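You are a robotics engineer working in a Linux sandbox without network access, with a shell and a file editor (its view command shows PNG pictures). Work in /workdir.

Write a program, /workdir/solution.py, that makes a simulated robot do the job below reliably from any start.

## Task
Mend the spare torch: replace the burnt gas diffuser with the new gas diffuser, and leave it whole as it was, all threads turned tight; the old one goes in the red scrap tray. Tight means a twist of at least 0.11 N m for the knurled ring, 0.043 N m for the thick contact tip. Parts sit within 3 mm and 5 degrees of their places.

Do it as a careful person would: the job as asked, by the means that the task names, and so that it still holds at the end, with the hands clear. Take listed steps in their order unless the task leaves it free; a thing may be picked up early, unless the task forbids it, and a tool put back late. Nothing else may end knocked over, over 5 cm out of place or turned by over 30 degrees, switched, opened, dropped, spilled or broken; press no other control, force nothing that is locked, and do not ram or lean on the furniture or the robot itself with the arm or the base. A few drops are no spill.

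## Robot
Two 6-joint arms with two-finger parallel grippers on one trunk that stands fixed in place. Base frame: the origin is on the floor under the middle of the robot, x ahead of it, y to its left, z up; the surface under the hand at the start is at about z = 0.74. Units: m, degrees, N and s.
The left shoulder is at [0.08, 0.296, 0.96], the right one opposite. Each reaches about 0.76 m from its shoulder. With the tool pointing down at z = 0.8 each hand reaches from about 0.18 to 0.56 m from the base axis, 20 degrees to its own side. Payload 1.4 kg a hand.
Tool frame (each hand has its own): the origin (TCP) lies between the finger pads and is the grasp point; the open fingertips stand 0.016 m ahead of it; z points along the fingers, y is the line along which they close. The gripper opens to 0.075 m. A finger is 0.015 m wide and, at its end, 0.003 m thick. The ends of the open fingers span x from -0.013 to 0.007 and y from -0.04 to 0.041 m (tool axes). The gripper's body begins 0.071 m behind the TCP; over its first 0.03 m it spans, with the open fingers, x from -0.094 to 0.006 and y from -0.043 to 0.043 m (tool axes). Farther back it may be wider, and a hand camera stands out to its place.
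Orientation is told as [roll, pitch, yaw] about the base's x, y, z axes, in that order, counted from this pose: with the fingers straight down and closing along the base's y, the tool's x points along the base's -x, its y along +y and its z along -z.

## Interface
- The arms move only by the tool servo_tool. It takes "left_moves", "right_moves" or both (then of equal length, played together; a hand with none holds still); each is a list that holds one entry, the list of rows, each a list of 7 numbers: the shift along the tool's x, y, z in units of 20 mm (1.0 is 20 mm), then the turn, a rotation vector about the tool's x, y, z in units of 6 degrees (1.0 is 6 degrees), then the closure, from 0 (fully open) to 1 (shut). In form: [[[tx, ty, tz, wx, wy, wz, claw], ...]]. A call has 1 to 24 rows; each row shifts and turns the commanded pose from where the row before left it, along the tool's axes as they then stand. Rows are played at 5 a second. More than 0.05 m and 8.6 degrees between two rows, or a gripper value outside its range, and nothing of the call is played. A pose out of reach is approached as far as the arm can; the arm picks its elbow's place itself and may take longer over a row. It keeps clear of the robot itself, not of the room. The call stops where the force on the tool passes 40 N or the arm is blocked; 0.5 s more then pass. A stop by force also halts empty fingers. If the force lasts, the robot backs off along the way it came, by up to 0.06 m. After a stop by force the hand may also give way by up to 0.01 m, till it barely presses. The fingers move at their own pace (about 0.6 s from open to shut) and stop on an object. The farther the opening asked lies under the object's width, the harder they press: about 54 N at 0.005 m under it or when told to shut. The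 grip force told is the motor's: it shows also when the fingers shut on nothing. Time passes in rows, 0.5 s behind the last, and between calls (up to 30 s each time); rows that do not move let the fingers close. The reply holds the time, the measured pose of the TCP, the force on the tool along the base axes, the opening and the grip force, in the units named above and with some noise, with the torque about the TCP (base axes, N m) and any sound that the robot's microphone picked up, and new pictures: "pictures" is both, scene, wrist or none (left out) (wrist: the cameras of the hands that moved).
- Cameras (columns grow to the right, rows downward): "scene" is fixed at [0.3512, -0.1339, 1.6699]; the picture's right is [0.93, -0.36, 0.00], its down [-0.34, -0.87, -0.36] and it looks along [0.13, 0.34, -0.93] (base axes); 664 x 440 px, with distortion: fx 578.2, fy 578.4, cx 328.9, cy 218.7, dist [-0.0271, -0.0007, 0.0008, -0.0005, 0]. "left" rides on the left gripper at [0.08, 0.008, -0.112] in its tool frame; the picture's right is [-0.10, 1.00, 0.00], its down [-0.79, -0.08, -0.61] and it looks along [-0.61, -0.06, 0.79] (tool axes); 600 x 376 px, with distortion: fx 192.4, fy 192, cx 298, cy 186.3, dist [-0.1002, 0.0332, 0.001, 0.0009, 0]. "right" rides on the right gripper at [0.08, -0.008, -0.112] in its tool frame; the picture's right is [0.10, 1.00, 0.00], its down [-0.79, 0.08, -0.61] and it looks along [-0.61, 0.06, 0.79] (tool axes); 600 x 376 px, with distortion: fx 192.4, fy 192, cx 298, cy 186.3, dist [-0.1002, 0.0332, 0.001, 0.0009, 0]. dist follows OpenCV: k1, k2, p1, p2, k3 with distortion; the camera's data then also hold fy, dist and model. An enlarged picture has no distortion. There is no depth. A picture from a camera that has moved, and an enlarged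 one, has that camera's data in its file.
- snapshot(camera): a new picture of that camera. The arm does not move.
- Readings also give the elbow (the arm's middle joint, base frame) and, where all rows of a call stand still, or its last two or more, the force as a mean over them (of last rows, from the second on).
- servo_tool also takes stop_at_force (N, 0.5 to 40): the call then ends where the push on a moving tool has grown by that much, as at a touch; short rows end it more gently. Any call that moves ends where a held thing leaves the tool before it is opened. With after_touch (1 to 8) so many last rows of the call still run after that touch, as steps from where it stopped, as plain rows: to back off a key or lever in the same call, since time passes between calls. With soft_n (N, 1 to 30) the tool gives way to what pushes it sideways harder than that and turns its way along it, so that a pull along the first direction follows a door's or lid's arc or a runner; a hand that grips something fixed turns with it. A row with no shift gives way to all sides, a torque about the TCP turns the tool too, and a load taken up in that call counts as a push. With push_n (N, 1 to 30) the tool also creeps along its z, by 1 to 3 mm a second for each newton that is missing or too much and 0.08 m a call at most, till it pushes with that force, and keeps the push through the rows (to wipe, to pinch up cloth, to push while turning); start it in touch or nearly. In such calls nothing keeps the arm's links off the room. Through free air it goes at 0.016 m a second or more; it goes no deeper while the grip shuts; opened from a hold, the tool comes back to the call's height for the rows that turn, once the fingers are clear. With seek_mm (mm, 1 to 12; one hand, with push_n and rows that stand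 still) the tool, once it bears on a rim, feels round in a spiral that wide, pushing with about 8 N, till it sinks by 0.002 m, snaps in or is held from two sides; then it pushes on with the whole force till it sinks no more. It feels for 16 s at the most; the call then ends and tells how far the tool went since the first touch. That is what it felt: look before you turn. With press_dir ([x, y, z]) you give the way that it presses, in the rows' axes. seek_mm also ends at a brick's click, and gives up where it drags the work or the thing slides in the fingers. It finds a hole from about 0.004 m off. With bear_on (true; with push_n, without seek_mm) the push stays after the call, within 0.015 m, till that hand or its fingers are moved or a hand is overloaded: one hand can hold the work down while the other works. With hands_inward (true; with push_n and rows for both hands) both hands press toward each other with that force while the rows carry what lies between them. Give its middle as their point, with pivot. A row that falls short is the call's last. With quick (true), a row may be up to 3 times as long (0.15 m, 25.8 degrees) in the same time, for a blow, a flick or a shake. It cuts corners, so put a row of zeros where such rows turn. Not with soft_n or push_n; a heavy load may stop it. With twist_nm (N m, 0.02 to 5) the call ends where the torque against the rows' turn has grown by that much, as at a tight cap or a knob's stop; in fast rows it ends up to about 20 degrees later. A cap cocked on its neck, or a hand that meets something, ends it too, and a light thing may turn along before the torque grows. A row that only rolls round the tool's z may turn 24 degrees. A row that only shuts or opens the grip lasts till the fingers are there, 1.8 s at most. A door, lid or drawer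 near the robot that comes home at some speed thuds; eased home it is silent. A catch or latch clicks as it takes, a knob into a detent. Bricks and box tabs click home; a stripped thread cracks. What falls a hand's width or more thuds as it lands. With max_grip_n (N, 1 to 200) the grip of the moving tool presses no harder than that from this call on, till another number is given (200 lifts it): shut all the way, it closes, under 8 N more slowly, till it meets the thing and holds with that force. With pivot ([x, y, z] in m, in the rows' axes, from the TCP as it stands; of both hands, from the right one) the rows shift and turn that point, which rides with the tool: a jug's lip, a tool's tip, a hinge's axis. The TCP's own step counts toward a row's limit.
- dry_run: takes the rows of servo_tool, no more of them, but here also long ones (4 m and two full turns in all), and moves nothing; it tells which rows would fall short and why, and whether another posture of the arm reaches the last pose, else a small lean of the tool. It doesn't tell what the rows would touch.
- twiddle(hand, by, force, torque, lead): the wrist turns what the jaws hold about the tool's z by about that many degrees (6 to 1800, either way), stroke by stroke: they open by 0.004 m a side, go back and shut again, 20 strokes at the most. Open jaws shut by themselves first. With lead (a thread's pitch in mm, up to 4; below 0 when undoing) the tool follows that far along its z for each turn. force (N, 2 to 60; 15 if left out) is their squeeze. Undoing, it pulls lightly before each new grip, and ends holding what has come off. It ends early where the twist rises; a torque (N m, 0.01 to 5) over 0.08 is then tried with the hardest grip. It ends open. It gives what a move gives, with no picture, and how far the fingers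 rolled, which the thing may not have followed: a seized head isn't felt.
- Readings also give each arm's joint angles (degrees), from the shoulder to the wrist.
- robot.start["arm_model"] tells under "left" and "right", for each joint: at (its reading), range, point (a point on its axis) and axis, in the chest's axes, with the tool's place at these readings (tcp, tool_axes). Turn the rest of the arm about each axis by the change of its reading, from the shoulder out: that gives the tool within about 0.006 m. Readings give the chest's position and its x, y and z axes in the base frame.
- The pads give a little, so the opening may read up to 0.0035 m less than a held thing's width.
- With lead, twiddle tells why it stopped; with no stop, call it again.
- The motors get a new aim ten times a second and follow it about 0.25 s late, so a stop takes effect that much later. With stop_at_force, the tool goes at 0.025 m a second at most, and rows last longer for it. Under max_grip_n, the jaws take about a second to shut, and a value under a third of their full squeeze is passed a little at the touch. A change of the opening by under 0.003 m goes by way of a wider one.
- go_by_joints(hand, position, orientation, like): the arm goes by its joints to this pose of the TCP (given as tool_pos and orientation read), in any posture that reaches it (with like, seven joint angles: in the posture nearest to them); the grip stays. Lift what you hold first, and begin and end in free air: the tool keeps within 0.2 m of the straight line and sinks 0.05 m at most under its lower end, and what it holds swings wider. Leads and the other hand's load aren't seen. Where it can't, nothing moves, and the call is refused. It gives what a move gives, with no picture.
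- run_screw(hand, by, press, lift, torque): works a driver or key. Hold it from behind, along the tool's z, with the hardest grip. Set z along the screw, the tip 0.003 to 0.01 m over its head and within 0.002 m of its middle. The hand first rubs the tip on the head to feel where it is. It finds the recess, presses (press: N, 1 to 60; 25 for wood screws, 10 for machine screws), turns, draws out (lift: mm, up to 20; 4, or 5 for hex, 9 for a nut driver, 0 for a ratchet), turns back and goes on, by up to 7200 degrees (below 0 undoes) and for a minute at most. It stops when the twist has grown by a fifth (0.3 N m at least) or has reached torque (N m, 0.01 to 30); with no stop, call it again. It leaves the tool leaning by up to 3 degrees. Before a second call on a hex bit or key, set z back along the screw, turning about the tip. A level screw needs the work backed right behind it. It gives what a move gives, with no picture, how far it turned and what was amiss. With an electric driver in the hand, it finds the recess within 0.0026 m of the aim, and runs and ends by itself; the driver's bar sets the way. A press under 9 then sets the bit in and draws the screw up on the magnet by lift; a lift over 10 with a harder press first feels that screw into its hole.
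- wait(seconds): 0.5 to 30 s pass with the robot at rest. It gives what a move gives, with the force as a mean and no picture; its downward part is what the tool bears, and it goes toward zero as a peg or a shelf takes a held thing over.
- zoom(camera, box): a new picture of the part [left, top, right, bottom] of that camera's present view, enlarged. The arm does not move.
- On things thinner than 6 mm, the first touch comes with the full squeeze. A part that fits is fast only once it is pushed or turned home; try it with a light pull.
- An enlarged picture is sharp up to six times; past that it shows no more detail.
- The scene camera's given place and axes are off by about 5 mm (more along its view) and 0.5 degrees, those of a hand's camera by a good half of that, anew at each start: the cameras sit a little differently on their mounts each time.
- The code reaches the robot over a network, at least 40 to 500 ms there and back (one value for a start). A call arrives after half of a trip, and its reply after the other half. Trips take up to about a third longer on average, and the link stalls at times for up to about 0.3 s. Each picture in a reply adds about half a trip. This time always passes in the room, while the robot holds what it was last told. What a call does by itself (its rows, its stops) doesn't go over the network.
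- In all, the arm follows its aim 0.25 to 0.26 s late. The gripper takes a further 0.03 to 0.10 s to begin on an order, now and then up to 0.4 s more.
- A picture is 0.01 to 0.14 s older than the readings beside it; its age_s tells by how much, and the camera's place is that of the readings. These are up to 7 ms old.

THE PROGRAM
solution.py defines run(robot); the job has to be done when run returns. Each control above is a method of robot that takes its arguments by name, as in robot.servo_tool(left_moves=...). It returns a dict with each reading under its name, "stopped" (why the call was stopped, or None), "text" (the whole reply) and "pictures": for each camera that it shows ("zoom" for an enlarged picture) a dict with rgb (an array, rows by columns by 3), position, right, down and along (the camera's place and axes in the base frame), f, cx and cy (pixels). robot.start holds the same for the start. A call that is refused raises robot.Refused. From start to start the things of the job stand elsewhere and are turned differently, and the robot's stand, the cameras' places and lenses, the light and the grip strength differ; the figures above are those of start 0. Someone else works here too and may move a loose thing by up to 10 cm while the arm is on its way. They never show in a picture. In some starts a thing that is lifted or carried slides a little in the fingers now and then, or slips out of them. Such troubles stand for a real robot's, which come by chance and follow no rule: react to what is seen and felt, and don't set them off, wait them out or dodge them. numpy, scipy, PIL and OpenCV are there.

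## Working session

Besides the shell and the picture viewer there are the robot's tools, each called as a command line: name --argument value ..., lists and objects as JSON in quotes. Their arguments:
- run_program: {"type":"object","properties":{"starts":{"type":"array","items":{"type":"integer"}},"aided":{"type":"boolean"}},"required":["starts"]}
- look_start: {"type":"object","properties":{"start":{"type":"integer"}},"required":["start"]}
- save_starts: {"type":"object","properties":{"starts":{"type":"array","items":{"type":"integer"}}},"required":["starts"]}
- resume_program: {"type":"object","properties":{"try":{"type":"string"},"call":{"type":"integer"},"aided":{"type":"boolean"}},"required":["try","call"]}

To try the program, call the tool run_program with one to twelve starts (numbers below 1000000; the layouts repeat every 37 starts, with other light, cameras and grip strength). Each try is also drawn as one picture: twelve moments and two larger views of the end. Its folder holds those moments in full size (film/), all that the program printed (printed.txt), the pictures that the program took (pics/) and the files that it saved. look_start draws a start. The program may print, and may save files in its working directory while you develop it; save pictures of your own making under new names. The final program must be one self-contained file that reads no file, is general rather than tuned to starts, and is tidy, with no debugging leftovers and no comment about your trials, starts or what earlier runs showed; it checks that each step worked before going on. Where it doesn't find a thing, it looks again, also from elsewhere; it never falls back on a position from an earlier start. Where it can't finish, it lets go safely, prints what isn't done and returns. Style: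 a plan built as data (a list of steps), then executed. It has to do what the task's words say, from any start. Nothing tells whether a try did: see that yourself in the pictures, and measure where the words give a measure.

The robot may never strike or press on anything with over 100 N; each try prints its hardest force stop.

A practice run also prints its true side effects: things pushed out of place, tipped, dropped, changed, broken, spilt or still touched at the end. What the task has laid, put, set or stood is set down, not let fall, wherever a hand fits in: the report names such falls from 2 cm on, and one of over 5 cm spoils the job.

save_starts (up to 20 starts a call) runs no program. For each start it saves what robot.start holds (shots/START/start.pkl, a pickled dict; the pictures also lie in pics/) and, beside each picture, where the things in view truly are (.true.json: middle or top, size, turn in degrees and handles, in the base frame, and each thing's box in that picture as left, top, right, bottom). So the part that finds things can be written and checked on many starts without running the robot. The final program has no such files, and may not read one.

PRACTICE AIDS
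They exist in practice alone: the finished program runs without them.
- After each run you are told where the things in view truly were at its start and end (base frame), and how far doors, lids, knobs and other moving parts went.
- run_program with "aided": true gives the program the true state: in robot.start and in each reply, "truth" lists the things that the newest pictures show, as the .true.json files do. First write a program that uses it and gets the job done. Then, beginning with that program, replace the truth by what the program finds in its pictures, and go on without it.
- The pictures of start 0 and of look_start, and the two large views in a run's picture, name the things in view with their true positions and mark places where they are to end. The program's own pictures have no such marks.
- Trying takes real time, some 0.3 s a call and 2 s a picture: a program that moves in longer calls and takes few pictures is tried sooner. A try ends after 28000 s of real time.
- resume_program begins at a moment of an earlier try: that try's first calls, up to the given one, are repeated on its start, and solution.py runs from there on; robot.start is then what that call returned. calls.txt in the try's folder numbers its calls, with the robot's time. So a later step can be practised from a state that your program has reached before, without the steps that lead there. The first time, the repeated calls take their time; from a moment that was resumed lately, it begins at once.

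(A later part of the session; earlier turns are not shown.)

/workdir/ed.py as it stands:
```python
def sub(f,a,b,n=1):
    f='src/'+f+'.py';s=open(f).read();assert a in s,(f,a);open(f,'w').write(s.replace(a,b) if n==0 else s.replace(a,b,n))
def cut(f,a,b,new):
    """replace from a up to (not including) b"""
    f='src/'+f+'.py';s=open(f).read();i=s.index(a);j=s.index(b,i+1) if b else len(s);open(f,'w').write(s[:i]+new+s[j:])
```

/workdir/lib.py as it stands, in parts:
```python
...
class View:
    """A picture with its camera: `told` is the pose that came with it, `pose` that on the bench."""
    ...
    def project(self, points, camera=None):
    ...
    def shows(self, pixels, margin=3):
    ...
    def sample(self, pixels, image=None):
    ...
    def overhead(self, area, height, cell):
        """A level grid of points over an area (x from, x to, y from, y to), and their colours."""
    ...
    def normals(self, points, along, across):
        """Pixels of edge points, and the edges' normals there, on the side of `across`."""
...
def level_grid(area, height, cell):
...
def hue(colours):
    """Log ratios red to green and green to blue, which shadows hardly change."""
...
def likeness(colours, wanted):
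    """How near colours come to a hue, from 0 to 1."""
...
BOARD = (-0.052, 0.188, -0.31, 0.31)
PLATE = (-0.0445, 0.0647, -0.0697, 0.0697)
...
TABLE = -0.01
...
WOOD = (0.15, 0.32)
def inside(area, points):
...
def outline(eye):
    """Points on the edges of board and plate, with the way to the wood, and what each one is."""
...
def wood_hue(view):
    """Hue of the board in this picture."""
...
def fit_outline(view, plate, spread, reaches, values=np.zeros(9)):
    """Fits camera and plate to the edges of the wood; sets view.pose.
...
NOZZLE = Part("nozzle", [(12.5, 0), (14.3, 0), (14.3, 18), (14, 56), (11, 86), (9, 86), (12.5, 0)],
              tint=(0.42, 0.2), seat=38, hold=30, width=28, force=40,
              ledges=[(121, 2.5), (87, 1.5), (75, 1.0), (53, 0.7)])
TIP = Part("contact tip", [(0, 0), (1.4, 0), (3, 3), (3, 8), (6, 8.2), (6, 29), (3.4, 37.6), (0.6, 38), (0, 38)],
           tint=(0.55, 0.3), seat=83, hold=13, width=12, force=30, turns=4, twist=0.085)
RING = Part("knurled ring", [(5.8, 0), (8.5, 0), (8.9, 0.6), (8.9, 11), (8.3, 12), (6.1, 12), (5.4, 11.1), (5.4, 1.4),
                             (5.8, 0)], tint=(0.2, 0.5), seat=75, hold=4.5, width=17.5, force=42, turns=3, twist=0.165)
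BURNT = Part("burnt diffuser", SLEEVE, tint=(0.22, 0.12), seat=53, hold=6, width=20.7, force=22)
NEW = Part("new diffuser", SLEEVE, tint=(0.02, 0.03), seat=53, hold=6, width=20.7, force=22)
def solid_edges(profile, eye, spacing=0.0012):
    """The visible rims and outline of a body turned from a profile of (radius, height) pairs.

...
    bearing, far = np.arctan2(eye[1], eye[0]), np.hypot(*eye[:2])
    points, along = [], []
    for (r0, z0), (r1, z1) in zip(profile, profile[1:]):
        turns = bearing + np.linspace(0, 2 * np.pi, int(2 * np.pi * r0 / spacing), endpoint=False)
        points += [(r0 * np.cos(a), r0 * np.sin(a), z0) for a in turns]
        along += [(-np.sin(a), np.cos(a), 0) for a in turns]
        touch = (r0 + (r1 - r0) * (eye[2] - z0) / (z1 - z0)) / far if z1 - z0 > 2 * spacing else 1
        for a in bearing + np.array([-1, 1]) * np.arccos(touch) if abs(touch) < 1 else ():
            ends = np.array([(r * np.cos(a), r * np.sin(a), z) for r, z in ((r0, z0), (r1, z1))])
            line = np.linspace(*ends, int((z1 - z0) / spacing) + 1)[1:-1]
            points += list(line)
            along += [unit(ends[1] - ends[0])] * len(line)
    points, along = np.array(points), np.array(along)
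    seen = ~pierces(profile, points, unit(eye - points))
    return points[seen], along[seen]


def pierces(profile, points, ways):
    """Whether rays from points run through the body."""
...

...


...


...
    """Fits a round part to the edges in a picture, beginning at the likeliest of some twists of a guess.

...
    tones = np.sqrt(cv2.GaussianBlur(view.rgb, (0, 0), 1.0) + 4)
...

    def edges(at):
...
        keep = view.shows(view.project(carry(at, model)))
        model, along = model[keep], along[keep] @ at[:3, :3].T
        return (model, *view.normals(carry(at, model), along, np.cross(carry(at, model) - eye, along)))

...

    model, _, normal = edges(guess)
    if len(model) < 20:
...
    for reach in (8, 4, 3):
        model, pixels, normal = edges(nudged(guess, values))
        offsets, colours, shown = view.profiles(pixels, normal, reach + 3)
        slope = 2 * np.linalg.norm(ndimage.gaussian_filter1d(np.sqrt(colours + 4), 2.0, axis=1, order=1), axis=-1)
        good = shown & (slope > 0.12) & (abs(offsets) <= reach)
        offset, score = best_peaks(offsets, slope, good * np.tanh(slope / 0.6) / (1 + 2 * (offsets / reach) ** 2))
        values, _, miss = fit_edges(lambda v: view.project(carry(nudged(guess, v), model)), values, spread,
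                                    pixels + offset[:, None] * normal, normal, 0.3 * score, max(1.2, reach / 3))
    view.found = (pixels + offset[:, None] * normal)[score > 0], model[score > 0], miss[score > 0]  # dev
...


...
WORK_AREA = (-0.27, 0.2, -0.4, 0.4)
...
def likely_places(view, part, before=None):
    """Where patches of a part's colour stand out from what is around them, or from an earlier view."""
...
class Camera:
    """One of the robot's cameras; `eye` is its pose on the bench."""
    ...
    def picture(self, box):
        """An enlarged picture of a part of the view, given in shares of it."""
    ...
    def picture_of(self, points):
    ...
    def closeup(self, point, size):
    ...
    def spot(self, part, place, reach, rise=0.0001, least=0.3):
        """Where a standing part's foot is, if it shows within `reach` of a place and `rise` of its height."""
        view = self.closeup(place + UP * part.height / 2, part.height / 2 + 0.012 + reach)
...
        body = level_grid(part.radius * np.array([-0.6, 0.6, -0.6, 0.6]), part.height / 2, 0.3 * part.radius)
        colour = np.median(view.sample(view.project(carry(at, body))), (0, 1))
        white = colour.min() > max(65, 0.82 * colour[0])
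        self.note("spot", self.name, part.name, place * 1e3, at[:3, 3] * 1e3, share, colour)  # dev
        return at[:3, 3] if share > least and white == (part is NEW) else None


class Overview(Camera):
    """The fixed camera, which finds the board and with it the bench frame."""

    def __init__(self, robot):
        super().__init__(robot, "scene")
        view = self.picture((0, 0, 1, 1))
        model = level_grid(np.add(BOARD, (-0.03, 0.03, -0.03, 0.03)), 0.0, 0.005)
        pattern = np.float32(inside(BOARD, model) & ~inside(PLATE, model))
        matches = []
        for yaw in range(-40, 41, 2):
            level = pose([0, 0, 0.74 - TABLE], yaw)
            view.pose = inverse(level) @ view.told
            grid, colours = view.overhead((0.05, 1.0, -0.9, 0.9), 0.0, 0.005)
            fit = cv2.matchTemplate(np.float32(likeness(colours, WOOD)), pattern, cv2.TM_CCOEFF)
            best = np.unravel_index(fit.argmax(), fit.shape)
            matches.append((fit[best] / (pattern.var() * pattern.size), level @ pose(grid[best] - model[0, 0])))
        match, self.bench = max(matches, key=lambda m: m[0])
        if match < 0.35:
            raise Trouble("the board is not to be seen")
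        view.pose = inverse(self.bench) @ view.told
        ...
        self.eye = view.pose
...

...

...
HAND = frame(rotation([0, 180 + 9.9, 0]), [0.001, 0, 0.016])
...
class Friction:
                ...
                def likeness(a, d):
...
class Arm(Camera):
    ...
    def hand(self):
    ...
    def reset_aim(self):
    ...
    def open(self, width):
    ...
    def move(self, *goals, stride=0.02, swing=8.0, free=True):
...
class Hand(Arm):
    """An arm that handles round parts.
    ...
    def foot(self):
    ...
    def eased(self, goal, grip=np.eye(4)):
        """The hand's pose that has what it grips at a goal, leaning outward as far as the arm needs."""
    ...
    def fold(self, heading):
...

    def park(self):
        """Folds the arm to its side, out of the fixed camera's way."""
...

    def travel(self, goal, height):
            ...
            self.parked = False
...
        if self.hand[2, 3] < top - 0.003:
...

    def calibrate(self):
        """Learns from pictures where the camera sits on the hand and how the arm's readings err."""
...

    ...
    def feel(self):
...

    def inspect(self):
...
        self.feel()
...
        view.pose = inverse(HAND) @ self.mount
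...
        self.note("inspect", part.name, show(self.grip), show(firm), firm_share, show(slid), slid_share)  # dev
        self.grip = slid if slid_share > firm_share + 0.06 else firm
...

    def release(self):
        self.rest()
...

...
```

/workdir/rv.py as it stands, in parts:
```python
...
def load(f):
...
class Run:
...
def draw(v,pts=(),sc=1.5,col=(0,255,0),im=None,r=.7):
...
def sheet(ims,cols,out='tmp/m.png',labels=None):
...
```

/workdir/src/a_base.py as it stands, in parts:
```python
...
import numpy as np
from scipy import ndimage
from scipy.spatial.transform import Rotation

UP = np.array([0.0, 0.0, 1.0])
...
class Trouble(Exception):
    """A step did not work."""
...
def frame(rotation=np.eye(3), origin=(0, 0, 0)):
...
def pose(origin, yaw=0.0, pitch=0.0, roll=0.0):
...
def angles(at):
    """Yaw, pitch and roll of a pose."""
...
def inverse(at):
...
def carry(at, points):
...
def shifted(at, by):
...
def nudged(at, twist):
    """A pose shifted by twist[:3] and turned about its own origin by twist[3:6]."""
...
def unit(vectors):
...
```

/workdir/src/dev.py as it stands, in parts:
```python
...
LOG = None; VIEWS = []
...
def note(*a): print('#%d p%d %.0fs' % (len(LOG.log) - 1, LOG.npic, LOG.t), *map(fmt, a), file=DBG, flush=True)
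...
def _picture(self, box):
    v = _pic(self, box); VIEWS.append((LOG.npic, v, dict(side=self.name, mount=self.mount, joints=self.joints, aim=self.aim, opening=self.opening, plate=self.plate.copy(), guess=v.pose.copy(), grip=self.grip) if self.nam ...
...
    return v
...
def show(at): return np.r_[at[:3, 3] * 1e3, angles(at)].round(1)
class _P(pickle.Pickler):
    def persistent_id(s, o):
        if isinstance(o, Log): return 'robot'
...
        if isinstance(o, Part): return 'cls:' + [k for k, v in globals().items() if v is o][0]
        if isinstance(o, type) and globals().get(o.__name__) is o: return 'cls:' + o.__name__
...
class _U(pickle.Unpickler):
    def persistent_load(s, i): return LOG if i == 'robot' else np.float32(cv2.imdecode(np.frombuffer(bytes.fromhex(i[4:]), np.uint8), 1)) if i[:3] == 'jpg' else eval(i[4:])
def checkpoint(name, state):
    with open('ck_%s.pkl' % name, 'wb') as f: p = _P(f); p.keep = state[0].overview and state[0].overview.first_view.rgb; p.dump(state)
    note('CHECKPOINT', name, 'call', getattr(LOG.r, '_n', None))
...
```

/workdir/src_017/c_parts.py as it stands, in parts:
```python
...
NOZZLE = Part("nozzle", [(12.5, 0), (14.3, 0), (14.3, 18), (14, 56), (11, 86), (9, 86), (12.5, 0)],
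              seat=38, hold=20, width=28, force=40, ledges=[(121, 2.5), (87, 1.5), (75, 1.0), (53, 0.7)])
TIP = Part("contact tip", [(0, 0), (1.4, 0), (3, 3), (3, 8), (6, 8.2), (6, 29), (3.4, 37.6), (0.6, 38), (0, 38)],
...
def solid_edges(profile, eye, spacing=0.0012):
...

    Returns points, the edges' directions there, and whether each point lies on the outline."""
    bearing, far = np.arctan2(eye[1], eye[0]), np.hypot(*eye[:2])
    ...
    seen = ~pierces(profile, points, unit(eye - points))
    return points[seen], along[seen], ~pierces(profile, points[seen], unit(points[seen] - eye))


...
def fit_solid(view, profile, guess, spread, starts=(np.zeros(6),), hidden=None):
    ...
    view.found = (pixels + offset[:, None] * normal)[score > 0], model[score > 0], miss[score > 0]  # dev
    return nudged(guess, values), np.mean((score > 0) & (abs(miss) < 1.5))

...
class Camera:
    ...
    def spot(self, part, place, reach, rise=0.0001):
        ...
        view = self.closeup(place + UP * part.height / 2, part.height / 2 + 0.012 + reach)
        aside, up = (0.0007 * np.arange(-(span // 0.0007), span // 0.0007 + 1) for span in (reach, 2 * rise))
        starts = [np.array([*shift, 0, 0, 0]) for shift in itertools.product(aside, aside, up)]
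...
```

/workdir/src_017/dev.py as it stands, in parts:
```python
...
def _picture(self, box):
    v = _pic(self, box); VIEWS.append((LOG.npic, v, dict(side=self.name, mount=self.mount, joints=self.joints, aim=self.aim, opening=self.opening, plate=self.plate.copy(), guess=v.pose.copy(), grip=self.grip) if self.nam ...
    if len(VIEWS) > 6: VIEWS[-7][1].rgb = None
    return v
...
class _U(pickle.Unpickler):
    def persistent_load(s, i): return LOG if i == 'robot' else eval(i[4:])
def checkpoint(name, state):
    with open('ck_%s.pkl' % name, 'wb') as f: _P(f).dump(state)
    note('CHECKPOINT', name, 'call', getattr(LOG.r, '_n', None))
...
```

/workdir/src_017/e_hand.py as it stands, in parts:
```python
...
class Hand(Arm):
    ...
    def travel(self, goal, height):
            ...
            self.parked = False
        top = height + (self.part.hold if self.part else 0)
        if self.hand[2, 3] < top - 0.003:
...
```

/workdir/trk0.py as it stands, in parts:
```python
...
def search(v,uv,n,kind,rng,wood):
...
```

View /workdir/tmp/m.png

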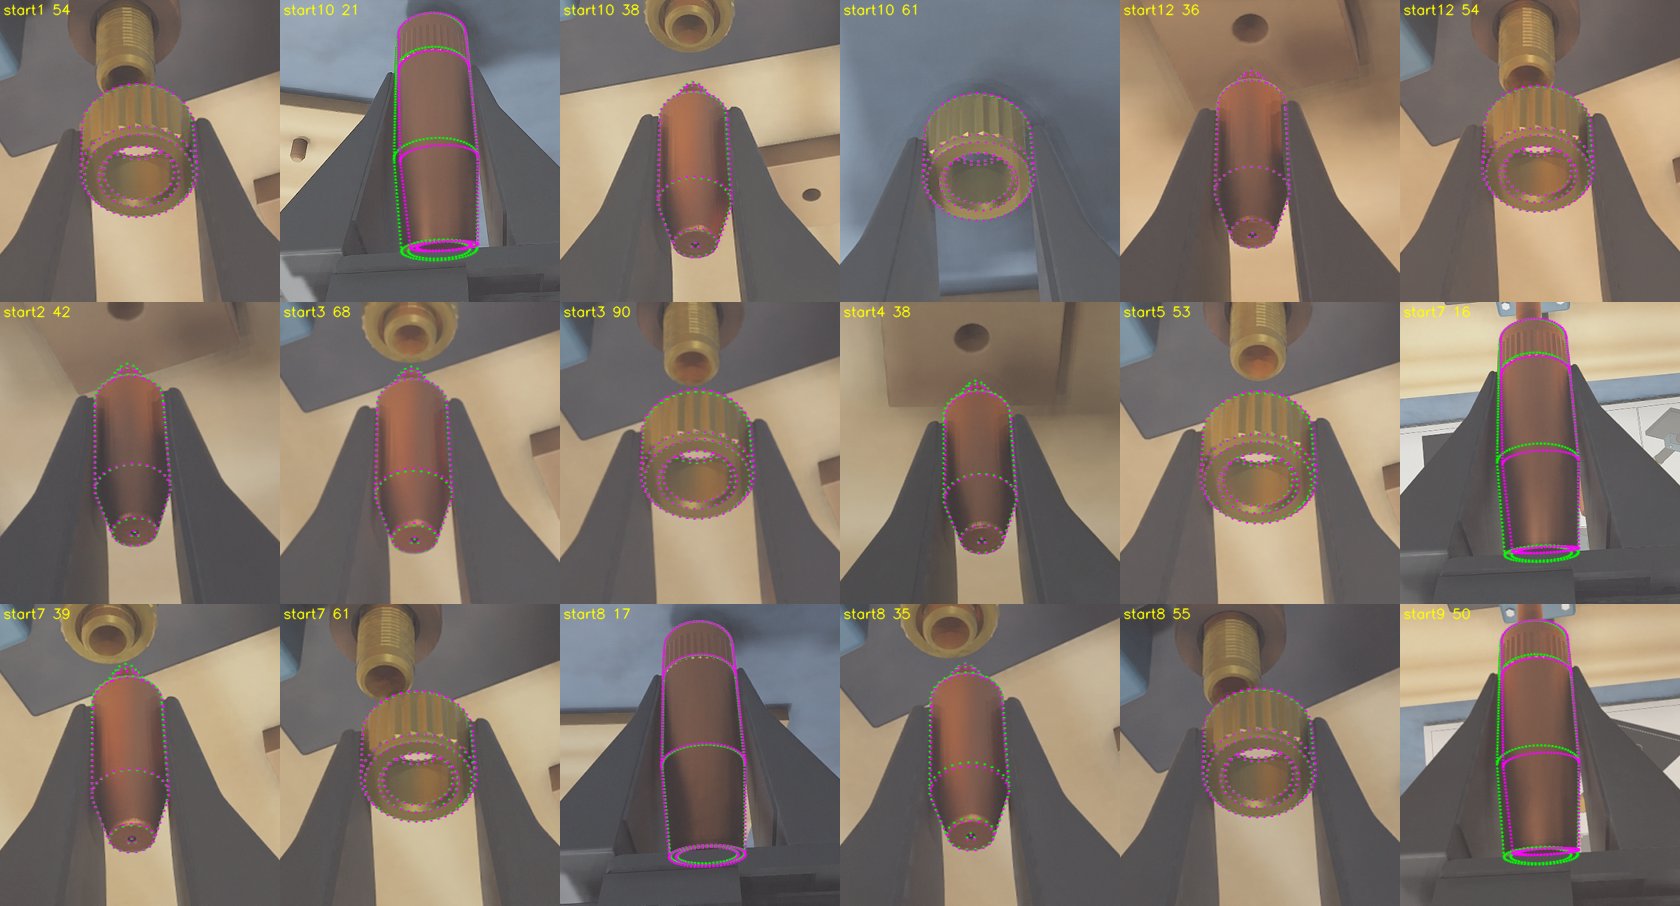

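```bash
cd /workdir && python3 - <<'E'
from ed import *
sub('c_parts','seat=38, hold=20,','seat=38, hold=30,')
sub('a_base','from scipy import ndimage\n','from scipy import ndimage\nfrom scipy.spatial.transform import Rotation\n')
sub('c_parts','''    Returns points, the edges' directions there, and whether each point lies on the outline."""''','''    Returns points and the edges' directions there."""''')
sub('c_parts','return points[seen], along[seen], ~pierces(profile, points[seen], unit(points[seen] - eye))','return points[seen], along[seen]')
cut('c_parts','def fit_solid','    for reach in (8, 4, 3):','''def twists(x=(0,), y=(0,), z=(0,), pitch=(0,), yaw=(0,)):
    """All combinations of some shifts and turns."""
    return np.array(list(itertools.product(x, y, z, (0,), pitch, yaw)), float)


def span(reach, step):
    return step * np.arange(-(reach // step), reach // step + 1)


def fit_solid(view, profile, guess, sizes, starts):
    """Fits a round part to the edges in a picture, beginning at the likeliest of some twists of a guess.

    `sizes` tells how large the twist may be. Returns the share of the edges that fit, and the pose."""
    tones = np.sqrt(cv2.GaussianBlur(view.rgb, (0, 0), 1.0) + 4)
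    eye, spread = view.pose[:3, 3], np.diag(sizes) ** 2

    def edges(at):
        model, along = solid_edges(profile, carry(inverse(at), eye))
        keep = view.shows(view.project(carry(at, model)))
        model, along = model[keep], along[keep] @ at[:3, :3].T
        return (model, *view.normals(carry(at, model), along, np.cross(carry(at, model) - eye, along)))

    def strengths(some):
        turns = Rotation.from_rotvec(np.radians(some[:, 3:])).as_matrix() @ guess[:3, :3]
        pixels = view.project(model @ turns.transpose(0, 2, 1) + (guess[:3, 3] + some[:, :3])[:, None])
        step = view.sample(pixels + 2 * normal, tones) - view.sample(pixels - 2 * normal, tones)
        return np.tanh(np.linalg.norm(step, axis=-1) / 1.5).sum(1)

    model, _, normal = edges(guess)
    if len(model) < 20:
        return 0.0, guess
    values = starts[np.concatenate([strengths(starts[k:k + 1000]) for k in range(0, len(starts), 1000)]).argmax()]
''')
sub('c_parts','return nudged(guess, values), np.mean((score > 0) & (abs(miss) < 1.5))','return np.mean((score > 0) & (abs(miss) < 1.5)), nudged(guess, values)')
cut('c_parts','        aside, up = (0.0007','        body = level_grid','''        starts = twists(span(reach, 0.0007), span(reach, 0.0007), span(2 * rise, 0.0007))
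        share, at = fit_solid(view, part.profile, frame(origin=place), [reach, reach, rise, 0.1, 0.1, 0.01], starts)
''')
cut('e_hand','    def inspect(self)','    def release','''    def inspect(self):
        """Looks how the part sits in the fingers: as it did, unless a slide fits the picture much better."""
        self.feel()
        part, before = self.part, self.grip
        travel = max(before[2, 3] + part.height, 0)
        view = self.closeup(carry(self.hand @ before, UP * (part.height - travel) / 2), (part.height + travel) / 2 + 0.008)
        view.pose = inverse(HAND) @ self.mount
        guess = pose(before[:3, 3] * [1, 0, 1], 0, angles(before)[1])
        aside, tilts = span(0.0051, 0.0005), span(9, 3)
        firm_share, firm = fit_solid(view, part.profile, guess, [0.003, 0.0005, 0.0001, 1, 4, 0.01],
                                     twists(aside, pitch=tilts))
        slides = twists(aside, z=np.arange(0.003, -travel, -0.001), pitch=tilts)
        slides[:, :3] = slides[:, :3] @ guess[:3, :3].T
        slid_share, slid = fit_solid(view, part.profile, guess, [0.01, 0.0005, 0.02, 1, 4, 0.01], slides)
        self.note("inspect", part.name, show(self.grip), show(firm), firm_share, show(slid), slid_share)  # dev
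        self.grip = slid if slid_share > firm_share + 0.06 else firm
        if before[2, 3] - self.grip[2, 3] > max(0.004, part.height / 8):
            raise Trouble("the %s has slid in the fingers" % part.name)

''')
sub('e_hand','top = height + (self.part.hold if self.part else 0)','top = height + (self.hand[2, 3] - self.foot[2] if self.part else 0)')
sub('dev','if len(VIEWS) > 6: VIEWS[-7][1].rgb = None','if len(VIEWS) > 6 and VIEWS[-7][2]: VIEWS[-7][1].rgb = None')
sub('dev','''        if isinstance(o, np.ndarray) and o.size > 1e5: return 'cls:None'
''','''        if isinstance(o, np.ndarray) and o.size > 1e5: return 'cls:None' if o is not s.keep else 'jpg:' + cv2.imencode('.jpg', np.uint8(o), [1, 92])[1].tobytes().hex()
''')
sub('dev',"return LOG if i == 'robot' else eval(i[4:])","return LOG if i == 'robot' else np.float32(cv2.imdecode(np.frombuffer(bytes.fromhex(i[4:]), np.uint8), 1)) if i[:3] == 'jpg' else eval(i[4:])")
sub('dev',"as f: _P(f).dump(state)","as f: p = _P(f); p.keep = state[0].overview and state[0].overview.first_view.rgb; p.dump(state)")
E
python3 build.py lib; cat > tmp/i3.py <<'E'
import sys,re,time;sys.path.insert(0,'.')
from rv import *
lib.show=lambda at: np.r_[at[:3, 3] * 1e3, angles(at)].round(1)
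Camera.note=staticmethod(print)
P={p.name:p for p in (NOZZLE,TIP,RING,BURNT,NEW)}
for name in sys.argv[1:]:
    R=Run(name)
    for l in open(R.dir+'/dbg.txt'):
        m=re.search(r'p(\d+) \S+ inspect ([a-z ]+) \[',l)
        if not m: continue
        v=R.view(int(m[1])-(name=='018_start40'));d=R.meta[int(m[1])][1]
        h=Hand.__new__(Hand);h.part=P[m[2]];h.grip=d['grip'];h.mount=d['mount'];h.feel=lambda:0;h.closeup=lambda*a:v;h.hand_at=lambda j:np.eye(4);h.joints=0
        t=time.time()
        try: h.inspect()
        except Trouble as e: print(e)
        print('   %.1fs'%(time.time()-t))
E
python3 tmp/i3.py 018_start40 018_start3 017_start6 | cut -c1-220 | paste - - | sed 's/  */ /g; s/\(0\.[0-9][0-9]\)[0-9]*/\1/g'
```

```text
inspect nozzle [ -3.2 -0.3 -20.3 -0. 7.8 -0.2] [ -8.1 -0.2 -20.4 0. 22.5 0.2] 0.62 [ -8.4 -0.8 -61.2 -0.1 4.5 -0.6] 0.84	the nozzle has slid in the fingers
 0.4s	inspect nozzle [ -8.3 -0. -20.4 -0.1 13.9 -0.4] [ -8.2 -0.1 -20.4 -0.1 22.5 -0.3] 0.61 [ -6.6 0. -21. -0.1 22.7 -0.4] 0.59
 0.3s	inspect nozzle [ -3.5 -0.2 -20.1 0. 8.3 0.1] [ -3.1 0.1 -20.1 0. 9.8 0.2] 0.62 [ -3.2 0.1 -20. 0. 9.6 0.2] 0.63
 0.4s	inspect nozzle [ -3.1 0.1 -20.1 0. 9.8 0.2] [ -3.4 0.2 -20.1 0. 9.9 0.3] 0.66 [ -3.5 0.3 -19.7 0. 9.4 0.2] 0.66
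 0.3s	inspect contact tip [ -0. -0. -13. 0. -0. 0.] [ -1.1 0.1 -13. 0. 2.9 0.2] 0.59 [ -1.7 0.2 -11.5 0. 0.5 0.1] 0.66
 0.1s	inspect contact tip [ -1.5 0.2 -11.8 0. 0.7 0.1] [ -1.9 0.1 -11.8 0. 1.4 0. ] 0.65 [ -1.7 0.1 -12.1 -0. 1.6 -0. ] 0.64
 0.1s	inspect knurled ring [-0. -0. -4.5 0. -0. 0. ] [ 0.4 -0. -4.5 0. -2.4 -0.2] 0.55 [-1.5 0.2 -2.6 0. -1.8 -0.2] 0.79
 0.1s	inspect knurled ring [-1.5 0.2 -2.7 0. -1.8 -0.2] [-1.5 0.2 -2.6 -0. -1.8 0. ] 0.77 [-1.6 0.2 -2.5 -0. -1.8 0. ] 0.76
 0.1s	inspect nozzle [ -2.8 -0.3 -20.8 -0. 7.9 -0.2] [ -3. -0. -20.8 0. 8.8 0.1] 0.61 [ -3.2 0. -20.2 0. 8.1 0. ] 0.64
 0.4s	inspect nozzle [ -3. -0. -20.8 0. 8.8 0.1] [ -3.1 0.1 -20.7 0. 8.8 0.1] 0.61 [ -2.1 0.2 -24.2 -0. 15.1 -0.2] 0.60
 0.3s	inspect contact tip [ -0. -0. -13. 0. -0. 0.] [ -0.8 0.1 -13. 0. 2.7 0.1] 0.60 [ -0.5 0. -13.5 0. 3.2 0.1] 0.58
 0.1s	inspect contact tip [ -0.8 0.1 -13. 0. 2.7 0.1] [ -0.6 0.1 -13. 0. 2. 0.1] 0.57 [ -1.1 0.1 -12.2 0. 1.5 0.1] 0.62
 0.1s	inspect knurled ring [-0. -0. -4. 0. -0. 0.] [-0.1 0.1 -4. 0. -1.9 -0.1] 0.71 [-1.3 0.2 -2.8 -0. -1.6 0. ] 0.77
 0.1s	inspect knurled ring [-1.2 0.2 -2.8 -0. -1.6 0. ] [-1.2 0.2 -2.8 0. -1.8 -0. ] 0.83 [-1.1 0.2 -2.9 0. -1.8 -0. ] 0.83
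 0.1s	inspect burnt diffuser [-0.2 0.2 -5.8 0. 13.7 0. ] [ 0.4 0. -5.8 -0. 12.3 -0. ] 0.57 [ 0.1 0. -5.5 0. 12.5 0. ] 0.58
 0.1s	inspect burnt diffuser [ 0.4 0. -5.8 -0. 12.3 -0. ] [ 0.3 0. -5.8 0.1 12.4 0.4] 0.56 [ 0.2 0. -5.7 0.1 12.6 0.5] 0.56
 0.1s	inspect new diffuser [-0.3 0.7 -6.9 0. 0.3 0.2] [-0.4 0.2 -6.9 0. 2. 0.1] 0.76 [-0.3 0.2 -7.1 -0. 2.1 -0. ] 0.76
 0.1s	inspect new diffuser [-0.4 0.2 -6.9 0. 2. 0.1] [-0.4 0.1 -6.9 -0. 2. -0.1] 0.67 [-0.1 0.1 -7.3 -0. 2.1 -0.1] 0.66
 0.1s	inspect knurled ring [ 2.7 0.2 -3.1 -0. -0.8 0.1] [ 2.9 0.1 -3.1 0. -2.7 -0.2] 0.76 [ 1.6 0.2 -1.8 -0. -2.5 0. ] 0.82
 0.1s	inspect knurled ring [ 1.7 0.2 -1.8 -0. -2.5 0.1] [ 1.6 0.2 -1.8 -0. -2.5 0.2] 0.76 [ 1.5 0.2 -1.6 -0. -2.5 0.1] 0.78
 0.1s	inspect contact tip [ -0.8 0.5 -12.9 -0. 0.1 -0.1] [ -0.4 -0. -12.9 -0. 0.7 -0.1] 0.64 [ -0.6 -0. -12.7 -0. 0.5 -0.1] 0.64
 0.1s	inspect contact tip [ -0.4 -0. -12.9 -0. 0.7 -0.1] [ -0.5 0.1 -12.9 0. 0.9 0.1] 0.68 [ -0.7 0.2 -12.6 0. 0.7 0.1] 0.69
 0.1s	inspect nozzle [ -3.2 0.1 -20.4 -0. 7.9 -0.1] [ -3.5 -0. -20.4 -0. 8.3 -0.1] 0.65 [ -3.7 -0. -20. -0. 7.9 -0.1] 0.64
 0.4s	inspect nozzle [ -3.5 -0. -20.4 -0. 8.3 -0.1] [ -3.5 -0.1 -20.4 -0. 8.3 -0.1] 0.61 [ -3.7 -0. -20. -0. 7.8 -0.2] 0.61
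 0.3s	
```

```bash
cd /workdir && python3 - <<'E'
from ed import *
cut('e_hand','    def park(self)','    def calibrate','''    def raised(self, at, height):
        """A pose of the hand, lifted until the fingertips or what they hold are above a height."""
        lowest = self.grip if self.part else np.eye(4)
        return self.eased(shifted(at @ lowest, UP * max(height - (at @ lowest)[2, 3], 0)), lowest)

    def rise(self, height):
        goal = self.raised(self.hand, height)
        if goal[2, 3] > self.hand[2, 3] + 0.003:
            self.move(goal, stride=0.012)

    def park(self):
        """Folds the arm to its side, out of the fixed camera's way."""
        if not self.parked:
            if self.hand[2, 3] < 0.17:
                self.rise(0.17)
            self.fold({"left": 60, "right": -80}[self.name])
            self.parked = True

    def travel(self, goal, height):
        """Goes up, across and down to a pose, with fingers and part above a height on the way."""
        if self.parked:
            self.fold(0)
            self.parked = False
        self.rise(height)
        self.reset_aim()
        self.move(self.raised(goal, height), self.eased(goal))

''')
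cut('c_parts','class Overview',None,'''def match(view, outer, weights, area, yaws):
    """The level pose at which a pattern of weights over an outer area best meets the wood in a view."""
    model = level_grid(outer, 0.0, 0.004)
    pattern, matches = np.float32(weights(model)), []
    for yaw in yaws:
        grid = carry(pose([0, 0, 0], yaw), level_grid(area, 0.0, 0.004))
        pixels = view.project(grid)
        wood = likeness(view.sample(pixels), WOOD) * view.shows(pixels)
        fit = cv2.matchTemplate(np.float32(wood), pattern, cv2.TM_CCOEFF) / (pattern.var() * pattern.size)
        best = np.unravel_index(fit.argmax(), fit.shape)
        matches.append((fit[best], pose(grid[best], yaw) @ pose(-model[0, 0])))
    return max(matches, key=lambda found: found[0])


class Overview(Camera):
    """The fixed camera, which finds the board and with it the bench frame."""

    def __init__(self, robot):
        super().__init__(robot, "scene")
        level = pose([0, 0, 0.74 - TABLE])
        view = self.picture((0, 0, 1, 1))
        view.pose = inverse(level) @ view.told
        fit, board = match(view, np.add(BOARD, (-0.03, 0.03) * 2), lambda at: inside(BOARD, at) & ~inside(PLATE, at),
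                           (0.05, 1.0, -0.9, 0.9), range(-40, 41, 2))
        if fit < 0.35:
            raise Trouble("the board is not to be seen")
        self.bench = level @ board
        view.pose = inverse(self.bench) @ view.told
        values, _, counts = fit_outline(view, np.zeros(3), np.diag([0.01] * 3 + [0.7] * 3 + [0.002, 0.002, 1]) ** 2, (6, 3, 2))
        self.note("overview", fit, self.bench[:3, 3], angles(self.bench), counts, values)  # dev
        self.eye = view.pose
        self.first_view = self.whole_view()

    def whole_view(self):
        return self.picture_of(level_grid(WORK_AREA, 0.0, 0.01))

    def find_plate(self, view):
        """The x, y and yaw of the torch's plate on the board."""
        _, at = match(view, np.add(PLATE, (-0.012, 0.012) * 2), lambda at: ~inside(PLATE, at),
                      (-0.12, 0.18, -0.19, 0.19), range(-45, 46, 3))
        plate = np.r_[at[:2, 3], angles(at)[0]]
        values, _, counts = fit_outline(view, plate, np.diag([0.003] * 3 + [0.1] * 3 + [0.006, 0.006, 3]) ** 2, (9, 5, 3, 2))
        self.note("plate", plate * [1e3, 1e3, 1], (plate + values[6:]) * [1e3, 1e3, 1], counts)  # dev
        self.eye = view.pose
        return plate + values[6:]
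''')
E
python3 build.py lib; cat > tmp/a7.py <<'E'
import sys,time;sys.path.insert(0,'.')
from rv import *
Camera.note=staticmethod(lambda *a: print(*[x for x in a if np.size(x)<5],end=' | '))
class Rb:
    def __init__(s,R): s.R=R;s.start=dict(pictures=dict(scene=load(R.dir+'/pics/000_scene.png')));s.k=0
    def zoom(s,**k):
        s.k+=1;return dict(pictures=dict(zoom=load(s.R.files[s.k-1])))
for d in sorted(glob.glob('runs/018*')):
    R=Run(d[5:]);print(d[9:],end=' ');t=time.time()
    ov=Overview(Rb(R));v=R.view(len(R.files));v.pose=ov.eye
    ov.find_plate(v);print('%.1f'%(time.time()-t))
    for p in (NOZZLE,TIP,RING): print('    ',p.name,(np.array(likely_places(v,p,ov.first_view))[:,:2]*1e3).round().tolist(),end='')
    print()
E
python3 tmp/a7.py | sed 's/  */ /g; s/\.0//g; s/\(0\.[0-9][0-9]\)[0-9]*/\1/g'
```

```text
start1 overview 0.73 [0.45 09 0.75] [ 0. -0. 0.] [216 95] | plate [4.5 3.7 0. ] [ 0.23 0.24 -05] [220 120] | 0.7
 nozzle [[-112, 253], [9, 2], [-25, 131], [-103, 131]] contact tip [[-108, 263], [-21, 137], [11, 10], [-100, 136], [36, -178]] knurled ring [[-100, 137], [14, 4], [-22, 140], [-111, 265], [147, -1]]
start10 overview 0.38 [0.5 0.14 0.75] [ 0. -0. 0.] [219 105] | plate [4.5 3.7 0. ] [ 0.11 0.53 -04] [220 111] | 0.6
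 nozzle [[-114, 256], [-25, 131]] contact tip [[-18, 136], [-106, 266]] knurled ring [[-97, 137], [-15, 140], [-106, 271], [-1, -1]]
start11 overview 0.78 [0.45 0.1 0.75] [ 0. -0. 0.] [206 114] | plate [4.5 3.7 0. ] [ 0.19 0.15 -09] [206 115] | 0.6
 nozzle [[-114, 254], [-28, 131], [15, 2], [-108, 133]] contact tip [[-105, 265], [-19, 134], [26, 4]] knurled ring [[-102, 139], [-1, -1], [-22, 137], [-105, 268], [30, 4]]
start12 overview 0.84 [0.45 0.1 0.75] [ 0. -0. 0.] [206 108] | plate [4.5 3.7 0. ] [-0.15 01 -09] [206 112] | 0.6
 nozzle [[-111, 242], [-22, 121], [-102, 115], [6, 4]] contact tip [[-106, 295], [-16, 137], [-100, 130], [9, 10]] knurled ring [[-100, 134], [12, 4], [-109, 278], [-21, 140]]
start2 overview 0.75 [0.5 05 0.75] [ 0. -0. 0.] [220 112] | plate [4.5 3.7 0. ] [-06 0.17 -0.18] [220 114] | 0.6
 nozzle [[-115, 253], [-28, 131], [17, 2], [-109, 131]] contact tip [[-109, 265], [-19, 136], [23, 4], [-106, 136]] knurled ring [[-103, 137], [-1, 1], [26, 4], [-22, 139], [-109, 266]]
start3 overview 0.71 [0.46 09 0.75] [ 0. -0. 0.] [195 115] | plate [ 4.5 -0.3 0. ] [ 04 0.49 -0.2 ] [195 115] | 0.6
 nozzle [[-25, 140], [12, -13], [-102, 145]] contact tip [[-21, 139], [18, -14], [-100, 142]] knurled ring [[-99, 142], [6, 5], [17, -19], [-21, 139]]
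start4 overview 0.83 [0.51 0.15 0.75] [ 0. -0. 0.] [216 115] | plate [ 4.5 -0.3 0. ] [ 0.11 -0.18 -0.15] [215 115] | 0.6
 nozzle [[-112, 254], [-25, 136], [14, -5], [-103, 139]] contact tip [[-108, 259], [-19, 137], [18, -10], [-100, 142]] knurled ring [[-99, 140], [21, -8], [-21, 139], [-106, 260]]
start40 overview 0.77 [0.46 0.1 0.75] [ 0. -0. 0.] [205 71] | plate [-15.42 47.93 -27. ] [-21.7 32.31 -29.75] [191 43] | 0.6
 nozzle [[-156, 178], [-16, 49], [32, -94], [-4, 118], [105, -29]] contact tip [[3, 149], [-127, 218], [-12, 71], [92, -49], [-31, -82]] knurled ring [[125, 13], [54, -62], [18, -65], [-30, -68], [-10, 83]]
start5 overview 0.75 [0.46 0.1 0.75] [ 0. -0. 0.] [205 113] | plate [ 4.5 -0.3 0. ] [ 01 0.15 -0.23] [205 113] | 0.6
 nozzle [[-25, 140], [-103, 251], [8, -4], [-103, 143]] contact tip [[-19, 137], [-100, 251], [20, -14]] knurled ring [[3, 2], [-99, 139], [21, -20], [-21, 137], [-97, 253]]
start7 overview 0.77 [0.5 05 0.75] [ 0. -0. 0.] [220 100] | plate [4.5 3.7 0. ] [ 0.11 0.48 -0.33] [220 97] | 0.6
 nozzle [[-112, 251], [9, -1], [-25, 134], [-102, 134]] contact tip [[-109, 259], [-19, 136], [14, 5]] knurled ring [[14, 1], [-100, 139], [-21, 139], [-111, 260], [134, -2]]
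start8 overview 0.71 [0.45 09 0.75] [ 0. -0. 0.] [220 75] | plate [4.5 7.7 0. ] [-09 0.13 -0.1 ] [220 84] | 0.6
 nozzle [[-114, 221], [20, 59], [6, 10], [-24, 116], [-105, 98]] contact tip [[-106, 260], [-103, 320], [-18, 137], [26, 89], [12, 23]] knurled ring [[32, 98], [-100, 130], [14, 14], [-111, 248], [-22, 142]]
start9 overview 0.52 [0.45 0.14 0.75] [ 0. -0. 0.] [206 88] | plate [ 4.5 -0.3 0. ] [ 0.23 -0.29 -0.12] [206 90] | 0.6
 nozzle [[-112, 257], [-25, 134]] contact tip [[-18, 136], [-106, 260]] knurled ring [[-1, -1], [-16, 137], [-105, 263], [-100, 142]]
```

```bash
cd /workdir && cat > tmp/a8.py <<'E'
import sys;sys.path.insert(0,'.')
from rv import *
ims=[];lab=[]
for s in (10,9,3,8,5,12):
    R=Run('018_start%d'%s);v=R.view(len(R.files));ims.append(draw(v,sc=.85));lab.append(s);print(s,wood_hue(v),np.median(v.overhead(BOARD,0,.01)[1],(0,1)),len(R.files))
sheet(ims,3,labels=lab)
E
python3 tmp/a8.py; for s in 3 9; do grep -v " locate \| settle " runs/018_start$s/dbg.txt | head -24 | cut -c1-170; cat runs/018_start$s/printed.txt | head -5; done
```

```text
10 [-0.03  0.19] [174.36 173.44 140.47] 64
9 [-0.01  0.18] [166.95 161.5  131.14] 93
3 [0.19 0.32] [183.4  143.75 100.69] 95
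8 [0.18 0.3 ] [184.03 144.52 102.82] 60
5 [0.1  0.27] [184.97 159.27 117.06] 58
12 [0.14 0.31] [167.83 139.47  98.16] 59
#0 p0 0s CHECKPOINT s0 call 1
#0 p0 0s STEP 0 find the torch, the tray and the new diffuser
#3 p1 3s overview 0.715 [0.46 0.1 0.75] [0. -0. 0.] [195 115] [0. -0.01 -0.01 0.33 0.06 0.29 0. 0. -0.11]
#6 p4 3s spot scene new diffuser [46.5 -202. 0. ] [44.02 -197.74 0. ] 0.891 [163.89 144.8 127.15]
#7 p5 3s spot scene new diffuser [-31.5 23. 11.8] [-37.01 25.06 11.8 ] 0.311 [192.5 183.73 177.05]
#8 p6 3s spot scene new diffuser [-31.5 -22. 11.8] [-36.78 -14.37 11.8 ] 0.365 [89.31 80.31 79.5 ]
#9 p7 3s spot scene new diffuser [55.5 -25. 11.8] [54.66 -16.05 11.8 ] 0.243 [96.68 115.18 125.81]
#10 p8 3s spot scene new diffuser [55.5 14. 11.8] [47.54 20.43 11.8 ] 0.354 [84.81 100.81 113.25]
#14 p9 12s mount [0.03 1.39 1.44 -0.13 -0.11 -0.14]
#22 p12 27s errors [0.1 0.08 0.37 1.44 0.85 0.78 0. 1.47 0.11 3.79 10. 0. 0.01 -0.01 -0.01 -0.03 -0. 0.02 0.02 -0.01 0. 0.01 -0.71 -0.22 -0. -0. -0.07]
#26 p14 32s spot left new diffuser [49.5 -211. 0. ] [47.13 -202.19 -0. ] 0.418 [151.56 141. 127.16]
#27 p15 32s spot left new diffuser [-31.5 -22. 11.8] [-35.77 -13.96 11.8 ] 0.235 [64.71 61.17 63.17]
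#28 p16 32s spot left new diffuser [-31.5 21.5 11.8] [-35.57 17.86 11.8 ] 0.367 [134.38 134.34 134.38]
#29 p17 32s spot left new diffuser [-127.5 -73. -10. ] [-127.5 -73. -10. ] 0 [82.94 97. 115. ]
#30 p18 32s spot left new diffuser [3. 374. -10.] [3. 374. -10.] 0 [79.91 90.5 109.31]
#34 p20 38s spot left new diffuser [87. -43. 0.] [91.06 -50.69 0. ] 0.125 [173.92 152.07 112.9 ]
#35 p21 38s spot left new diffuser [-43.5 98. 0. ] [-42.78 90.98 0. ] 0.102 [187.62 161.22 122. ]
#36 p22 38s spot left new diffuser [-45. 50. 0.] [-55.26 56.83 -0. ] 0.412 [159.94 133.31 99. ]
#37 p23 38s spot left new diffuser [175.5 -121. 0. ] [171.74 -113.2 -0. ] 0.0543 [199.75 173.64 129.62]
#38 p24 38s spot left new diffuser [199.5 -137.5 -10. ] [205.6 -133.57 -10. ] 0.179 [87.72 102.91 123.06]
#42 p26 45s spot left new diffuser [27. -79. 0.] [36.59 -80.09 0. ] 0.109 [183.05 154.25 111.25]
#43 p27 45s spot left new diffuser [94.5 -41.5 0. ] [86.26 -50.18 -0. ] 0.201 [94.16 104.53 114.31]
#44 p28 45s spot left new diffuser [-31.5 -23.5 11.8] [-41.8 -13.29 11.8 ] 0.158 [122.62 121.05 122.94]
#45 p29 45s spot left new diffuser [199.5 -190. -10. ] [196.7 -188.23 -10. ] 0.31 [93.64 90.1 61.85]
EXC error("OpenCV(4.12.0) /io/opencv/modules/imgproc/src/imgwarp.cpp:694: error: (-215:Assertion failed) !ssize.empty() in function 'remapBilinear'\n")
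#0 p0 0s CHECKPOINT s0 call 1
#0 p0 0s STEP 0 find the torch, the tray and the new diffuser
#3 p1 4s overview 0.525 [0.45 0.15 0.75] [0. -0. 0.] [206 88] [-0.01 0. 0.01 -0.02 -0.15 0.13 0. -0. -0.05]
#6 p4 4s spot scene new diffuser [-43.5 92. 0. ] [-53.54 81.87 -0. ] 0.115 [173.69 173.06 143.64]
#7 p5 4s spot scene new diffuser [175.5 -290.5 0. ] [170.67 -296.33 0. ] 0.102 [179. 179.75 147.5 ]
#8 p6 4s spot scene new diffuser [-48. -91. 0.] [-53.71 -80.92 -0. ] 0.166 [174.04 176.19 148. ]
#9 p7 4s spot scene new diffuser [-48. -125.5 0. ] [-54. -132.01 -0. ] 0.165 [175.82 177.07 148.82]
#10 p8 4s spot scene new diffuser [177. -14.5 0. ] [170.54 -9.28 -0. ] 0.0833 [182. 186.85 156.48]
#14 p9 15s mount [0.26 0.62 1.77 -0.12 0.14 -0.09]
#22 p12 31s errors [0.26 -0.43 -0.04 -2.44 2.53 -0.14 0. 1.1 -0.06 3.98 9.87 -0. 0. -0.01 -0.01 -0.03 -0.01 0.04 -0.01 -0.01 0. 0.01 -0.61 0.1 -0. 0. -0.07]
#26 p14 36s spot left new diffuser [-6. -109. 0.] [-8.74 -99.76 0.01] 0.931 [113.89 106.89 93.08]
#27 p15 36s spot left new diffuser [-108. -88. -10.] [-108. -88. -10.] 0 [93.25 103. 114.72]
#28 p16 36s spot left new diffuser [-81. 36.5 -10. ] [-81. 36.5 -10. ] 0 [106.96 119.31 133.13]
#29 p17 36s spot left new diffuser [-31.5 -22. 11.8] [-36.2 -12.21 11.8 ] 0.232 [80.77 74.54 71.42]
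#30 p18 36s spot left new diffuser [-31.5 21.5 11.8] [-35.73 17.02 11.8 ] 0.353 [78.86 73.53 71.28]
#34 p20 44s spot left new diffuser [88.5 -20.5 0. ] [79.54 -10.79 -0. ] 0.28 [48.47 46.21 44.39]
#35 p21 44s spot left new diffuser [199.5 -94. -10. ] [206.07 -92.11 -10. ] 0.179 [81.95 91.62 103.12]
#36 p22 44s spot left new diffuser [-34.5 107. 0. ] [-31.06 116.99 -0. ] 0.0904 [171.2 133.58 94.12]
#37 p23 44s spot left new diffuser [139.5 -52. 0. ] [148.18 -49.31 0. ] 0.0978 [192.88 163.88 116.25]
#38 p24 44s spot left new diffuser [-18. 39.5 11.8] [-18.86 29.39 11.8 ] 0.156 [59.06 54.76 53.72]
#42 p26 51s spot left new diffuser [87. -47.5 0. ] [77.28 -37.81 -0. ] 0.25 [74.95 95.62 107.83]
#43 p27 51s spot left new diffuser [-136.5 36.5 -10. ] [-136.5 36.5 -10. ] 0 [91. 101.66 113.47]
#44 p28 51s spot left new diffuser [-82.5 15.5 -10. ] [-72.97 7.99 -10. ] 0.0904 [95.37 105.64 118. ]
#45 p29 51s spot left new diffuser [-31.5 23. 11.8] [-41.75 16.39 11.8 ] 0.21 [47.06 42.29 41.08]
EXC error("OpenCV(4.12.0) /io/opencv/modules/imgproc/src/imgwarp.cpp:694: error: (-215:Assertion failed) !ssize.empty() in function 'remapBilinear'\n")
```

View /workdir/tmp/m.png

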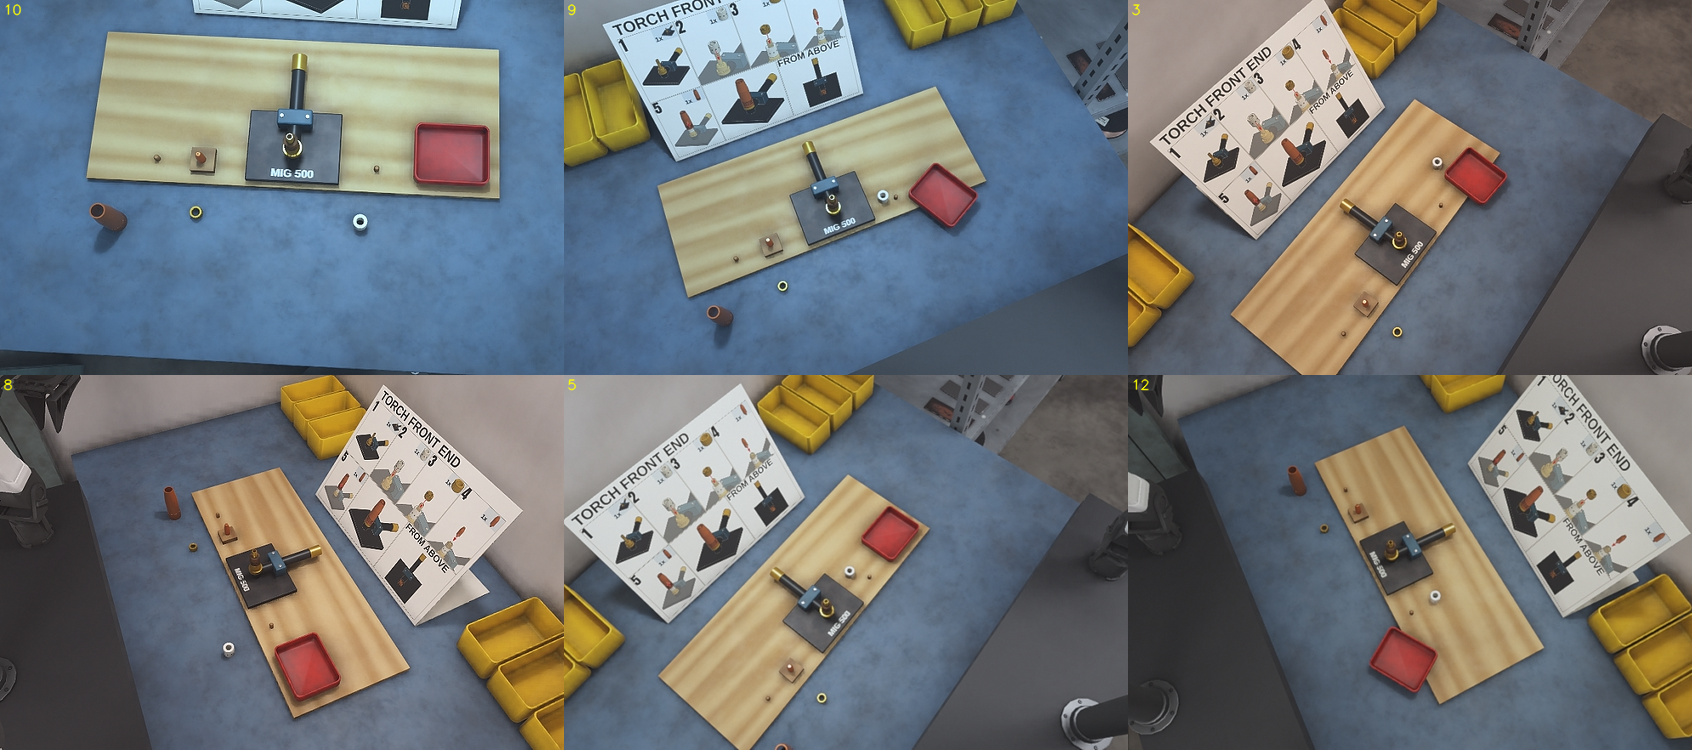

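```bash
cd /workdir && cat > tmp/a9.py <<'E'
import sys;sys.path.insert(0,'.')
from rv import *
def wood(v):
    g=level_grid((0.0,.17,-.29,.29),0,.01);g=g[abs(g[...,1])>.09];p=v.project(g);c=v.sample(p[None])[0][v.shows(p)]
    c=c[c[:,1]>=np.percentile(c[:,1],60)];return np.median(c,0)
for d in sorted(glob.glob('runs/018*')):
    R=Run(d[5:]);n=[k for k,(p,m) in R.meta.items() if m][1]
    a,b=wood(R.view(2)),wood(R.view(n));print(d[9:],hue(a),a[1].round(),'hand',hue(b),b[1].round())
H=[]
for d in sorted(glob.glob('shots/*')):
    try: S=pickle.load(open(d+'/start.pkl','rb'))
    except Exception: continue
    T={t['name']:t for f in glob.glob(d+'/pics/*true.json') for t in (lambda j:j if isinstance(j,list) else j['things'])(json.load(open(f)))}
    c=T['torch parts board'];c=np.array(c.get('centre',c.get('middle')))
    v=View(S['pictures']['scene']);v.pose=shifted(v.told,-np.r_[c[0]-.068,c[1],.75]);a=wood(v);H.append([*hue(a),a[1]])
H=np.array(H);print(H[np.argsort(H[:,0])].T)
E
python3 tmp/a9.py
```

```text
start1 [0.15 0.3 ] 192.0 hand [0.16 0.3 ] 158.0
start10 [-0.05  0.18] 203.0 hand [0.13 0.29] 163.0
start11 [0.1  0.28] 170.0 hand [0.15 0.32] 149.0
start12 [0.13 0.3 ] 159.0 hand [0.23 0.36] 151.0
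start2 [0.15 0.27] 169.0 hand [0.13 0.25] 143.0
start3 [0.19 0.32] 164.0 hand [0.15 0.29] 148.0
start4 [0.15 0.29] 164.0 hand [0.13 0.29] 136.0
start40 [0.12 0.28] 153.0 hand [0.16 0.31] 164.0
start5 [0.1  0.27] 179.0 hand [0.14 0.29] 183.0
start7 [0.12 0.29] 169.0 hand [0.13 0.3 ] 167.0
start8 [0.18 0.3 ] 166.0 hand [0.14 0.26] 148.0
start9 [-0.01  0.18] 182.0 hand [0.17 0.33] 171.0
[[ -0.03  -0.01   0.09   0.1    0.12   0.12   0.12   0.13   0.13   0.13   0.14   0.14   0.15   0.15   0.16   0.16   0.18   0.19   0.2    0.22]
 [  0.18   0.18   0.26   0.26   0.29   0.2    0.28   0.29   0.27   0.28   0.31   0.32   0.32   0.29   0.3    0.28   0.32   0.31   0.32   0.34]
 [193.   182.84 175.06 182.16 170.73 168.23 175.09 161.12 179.57 162.56 152.08 174.11 168.38 165.39 190.84 163.34 169.45 159.38 169.7  154.24]]
```

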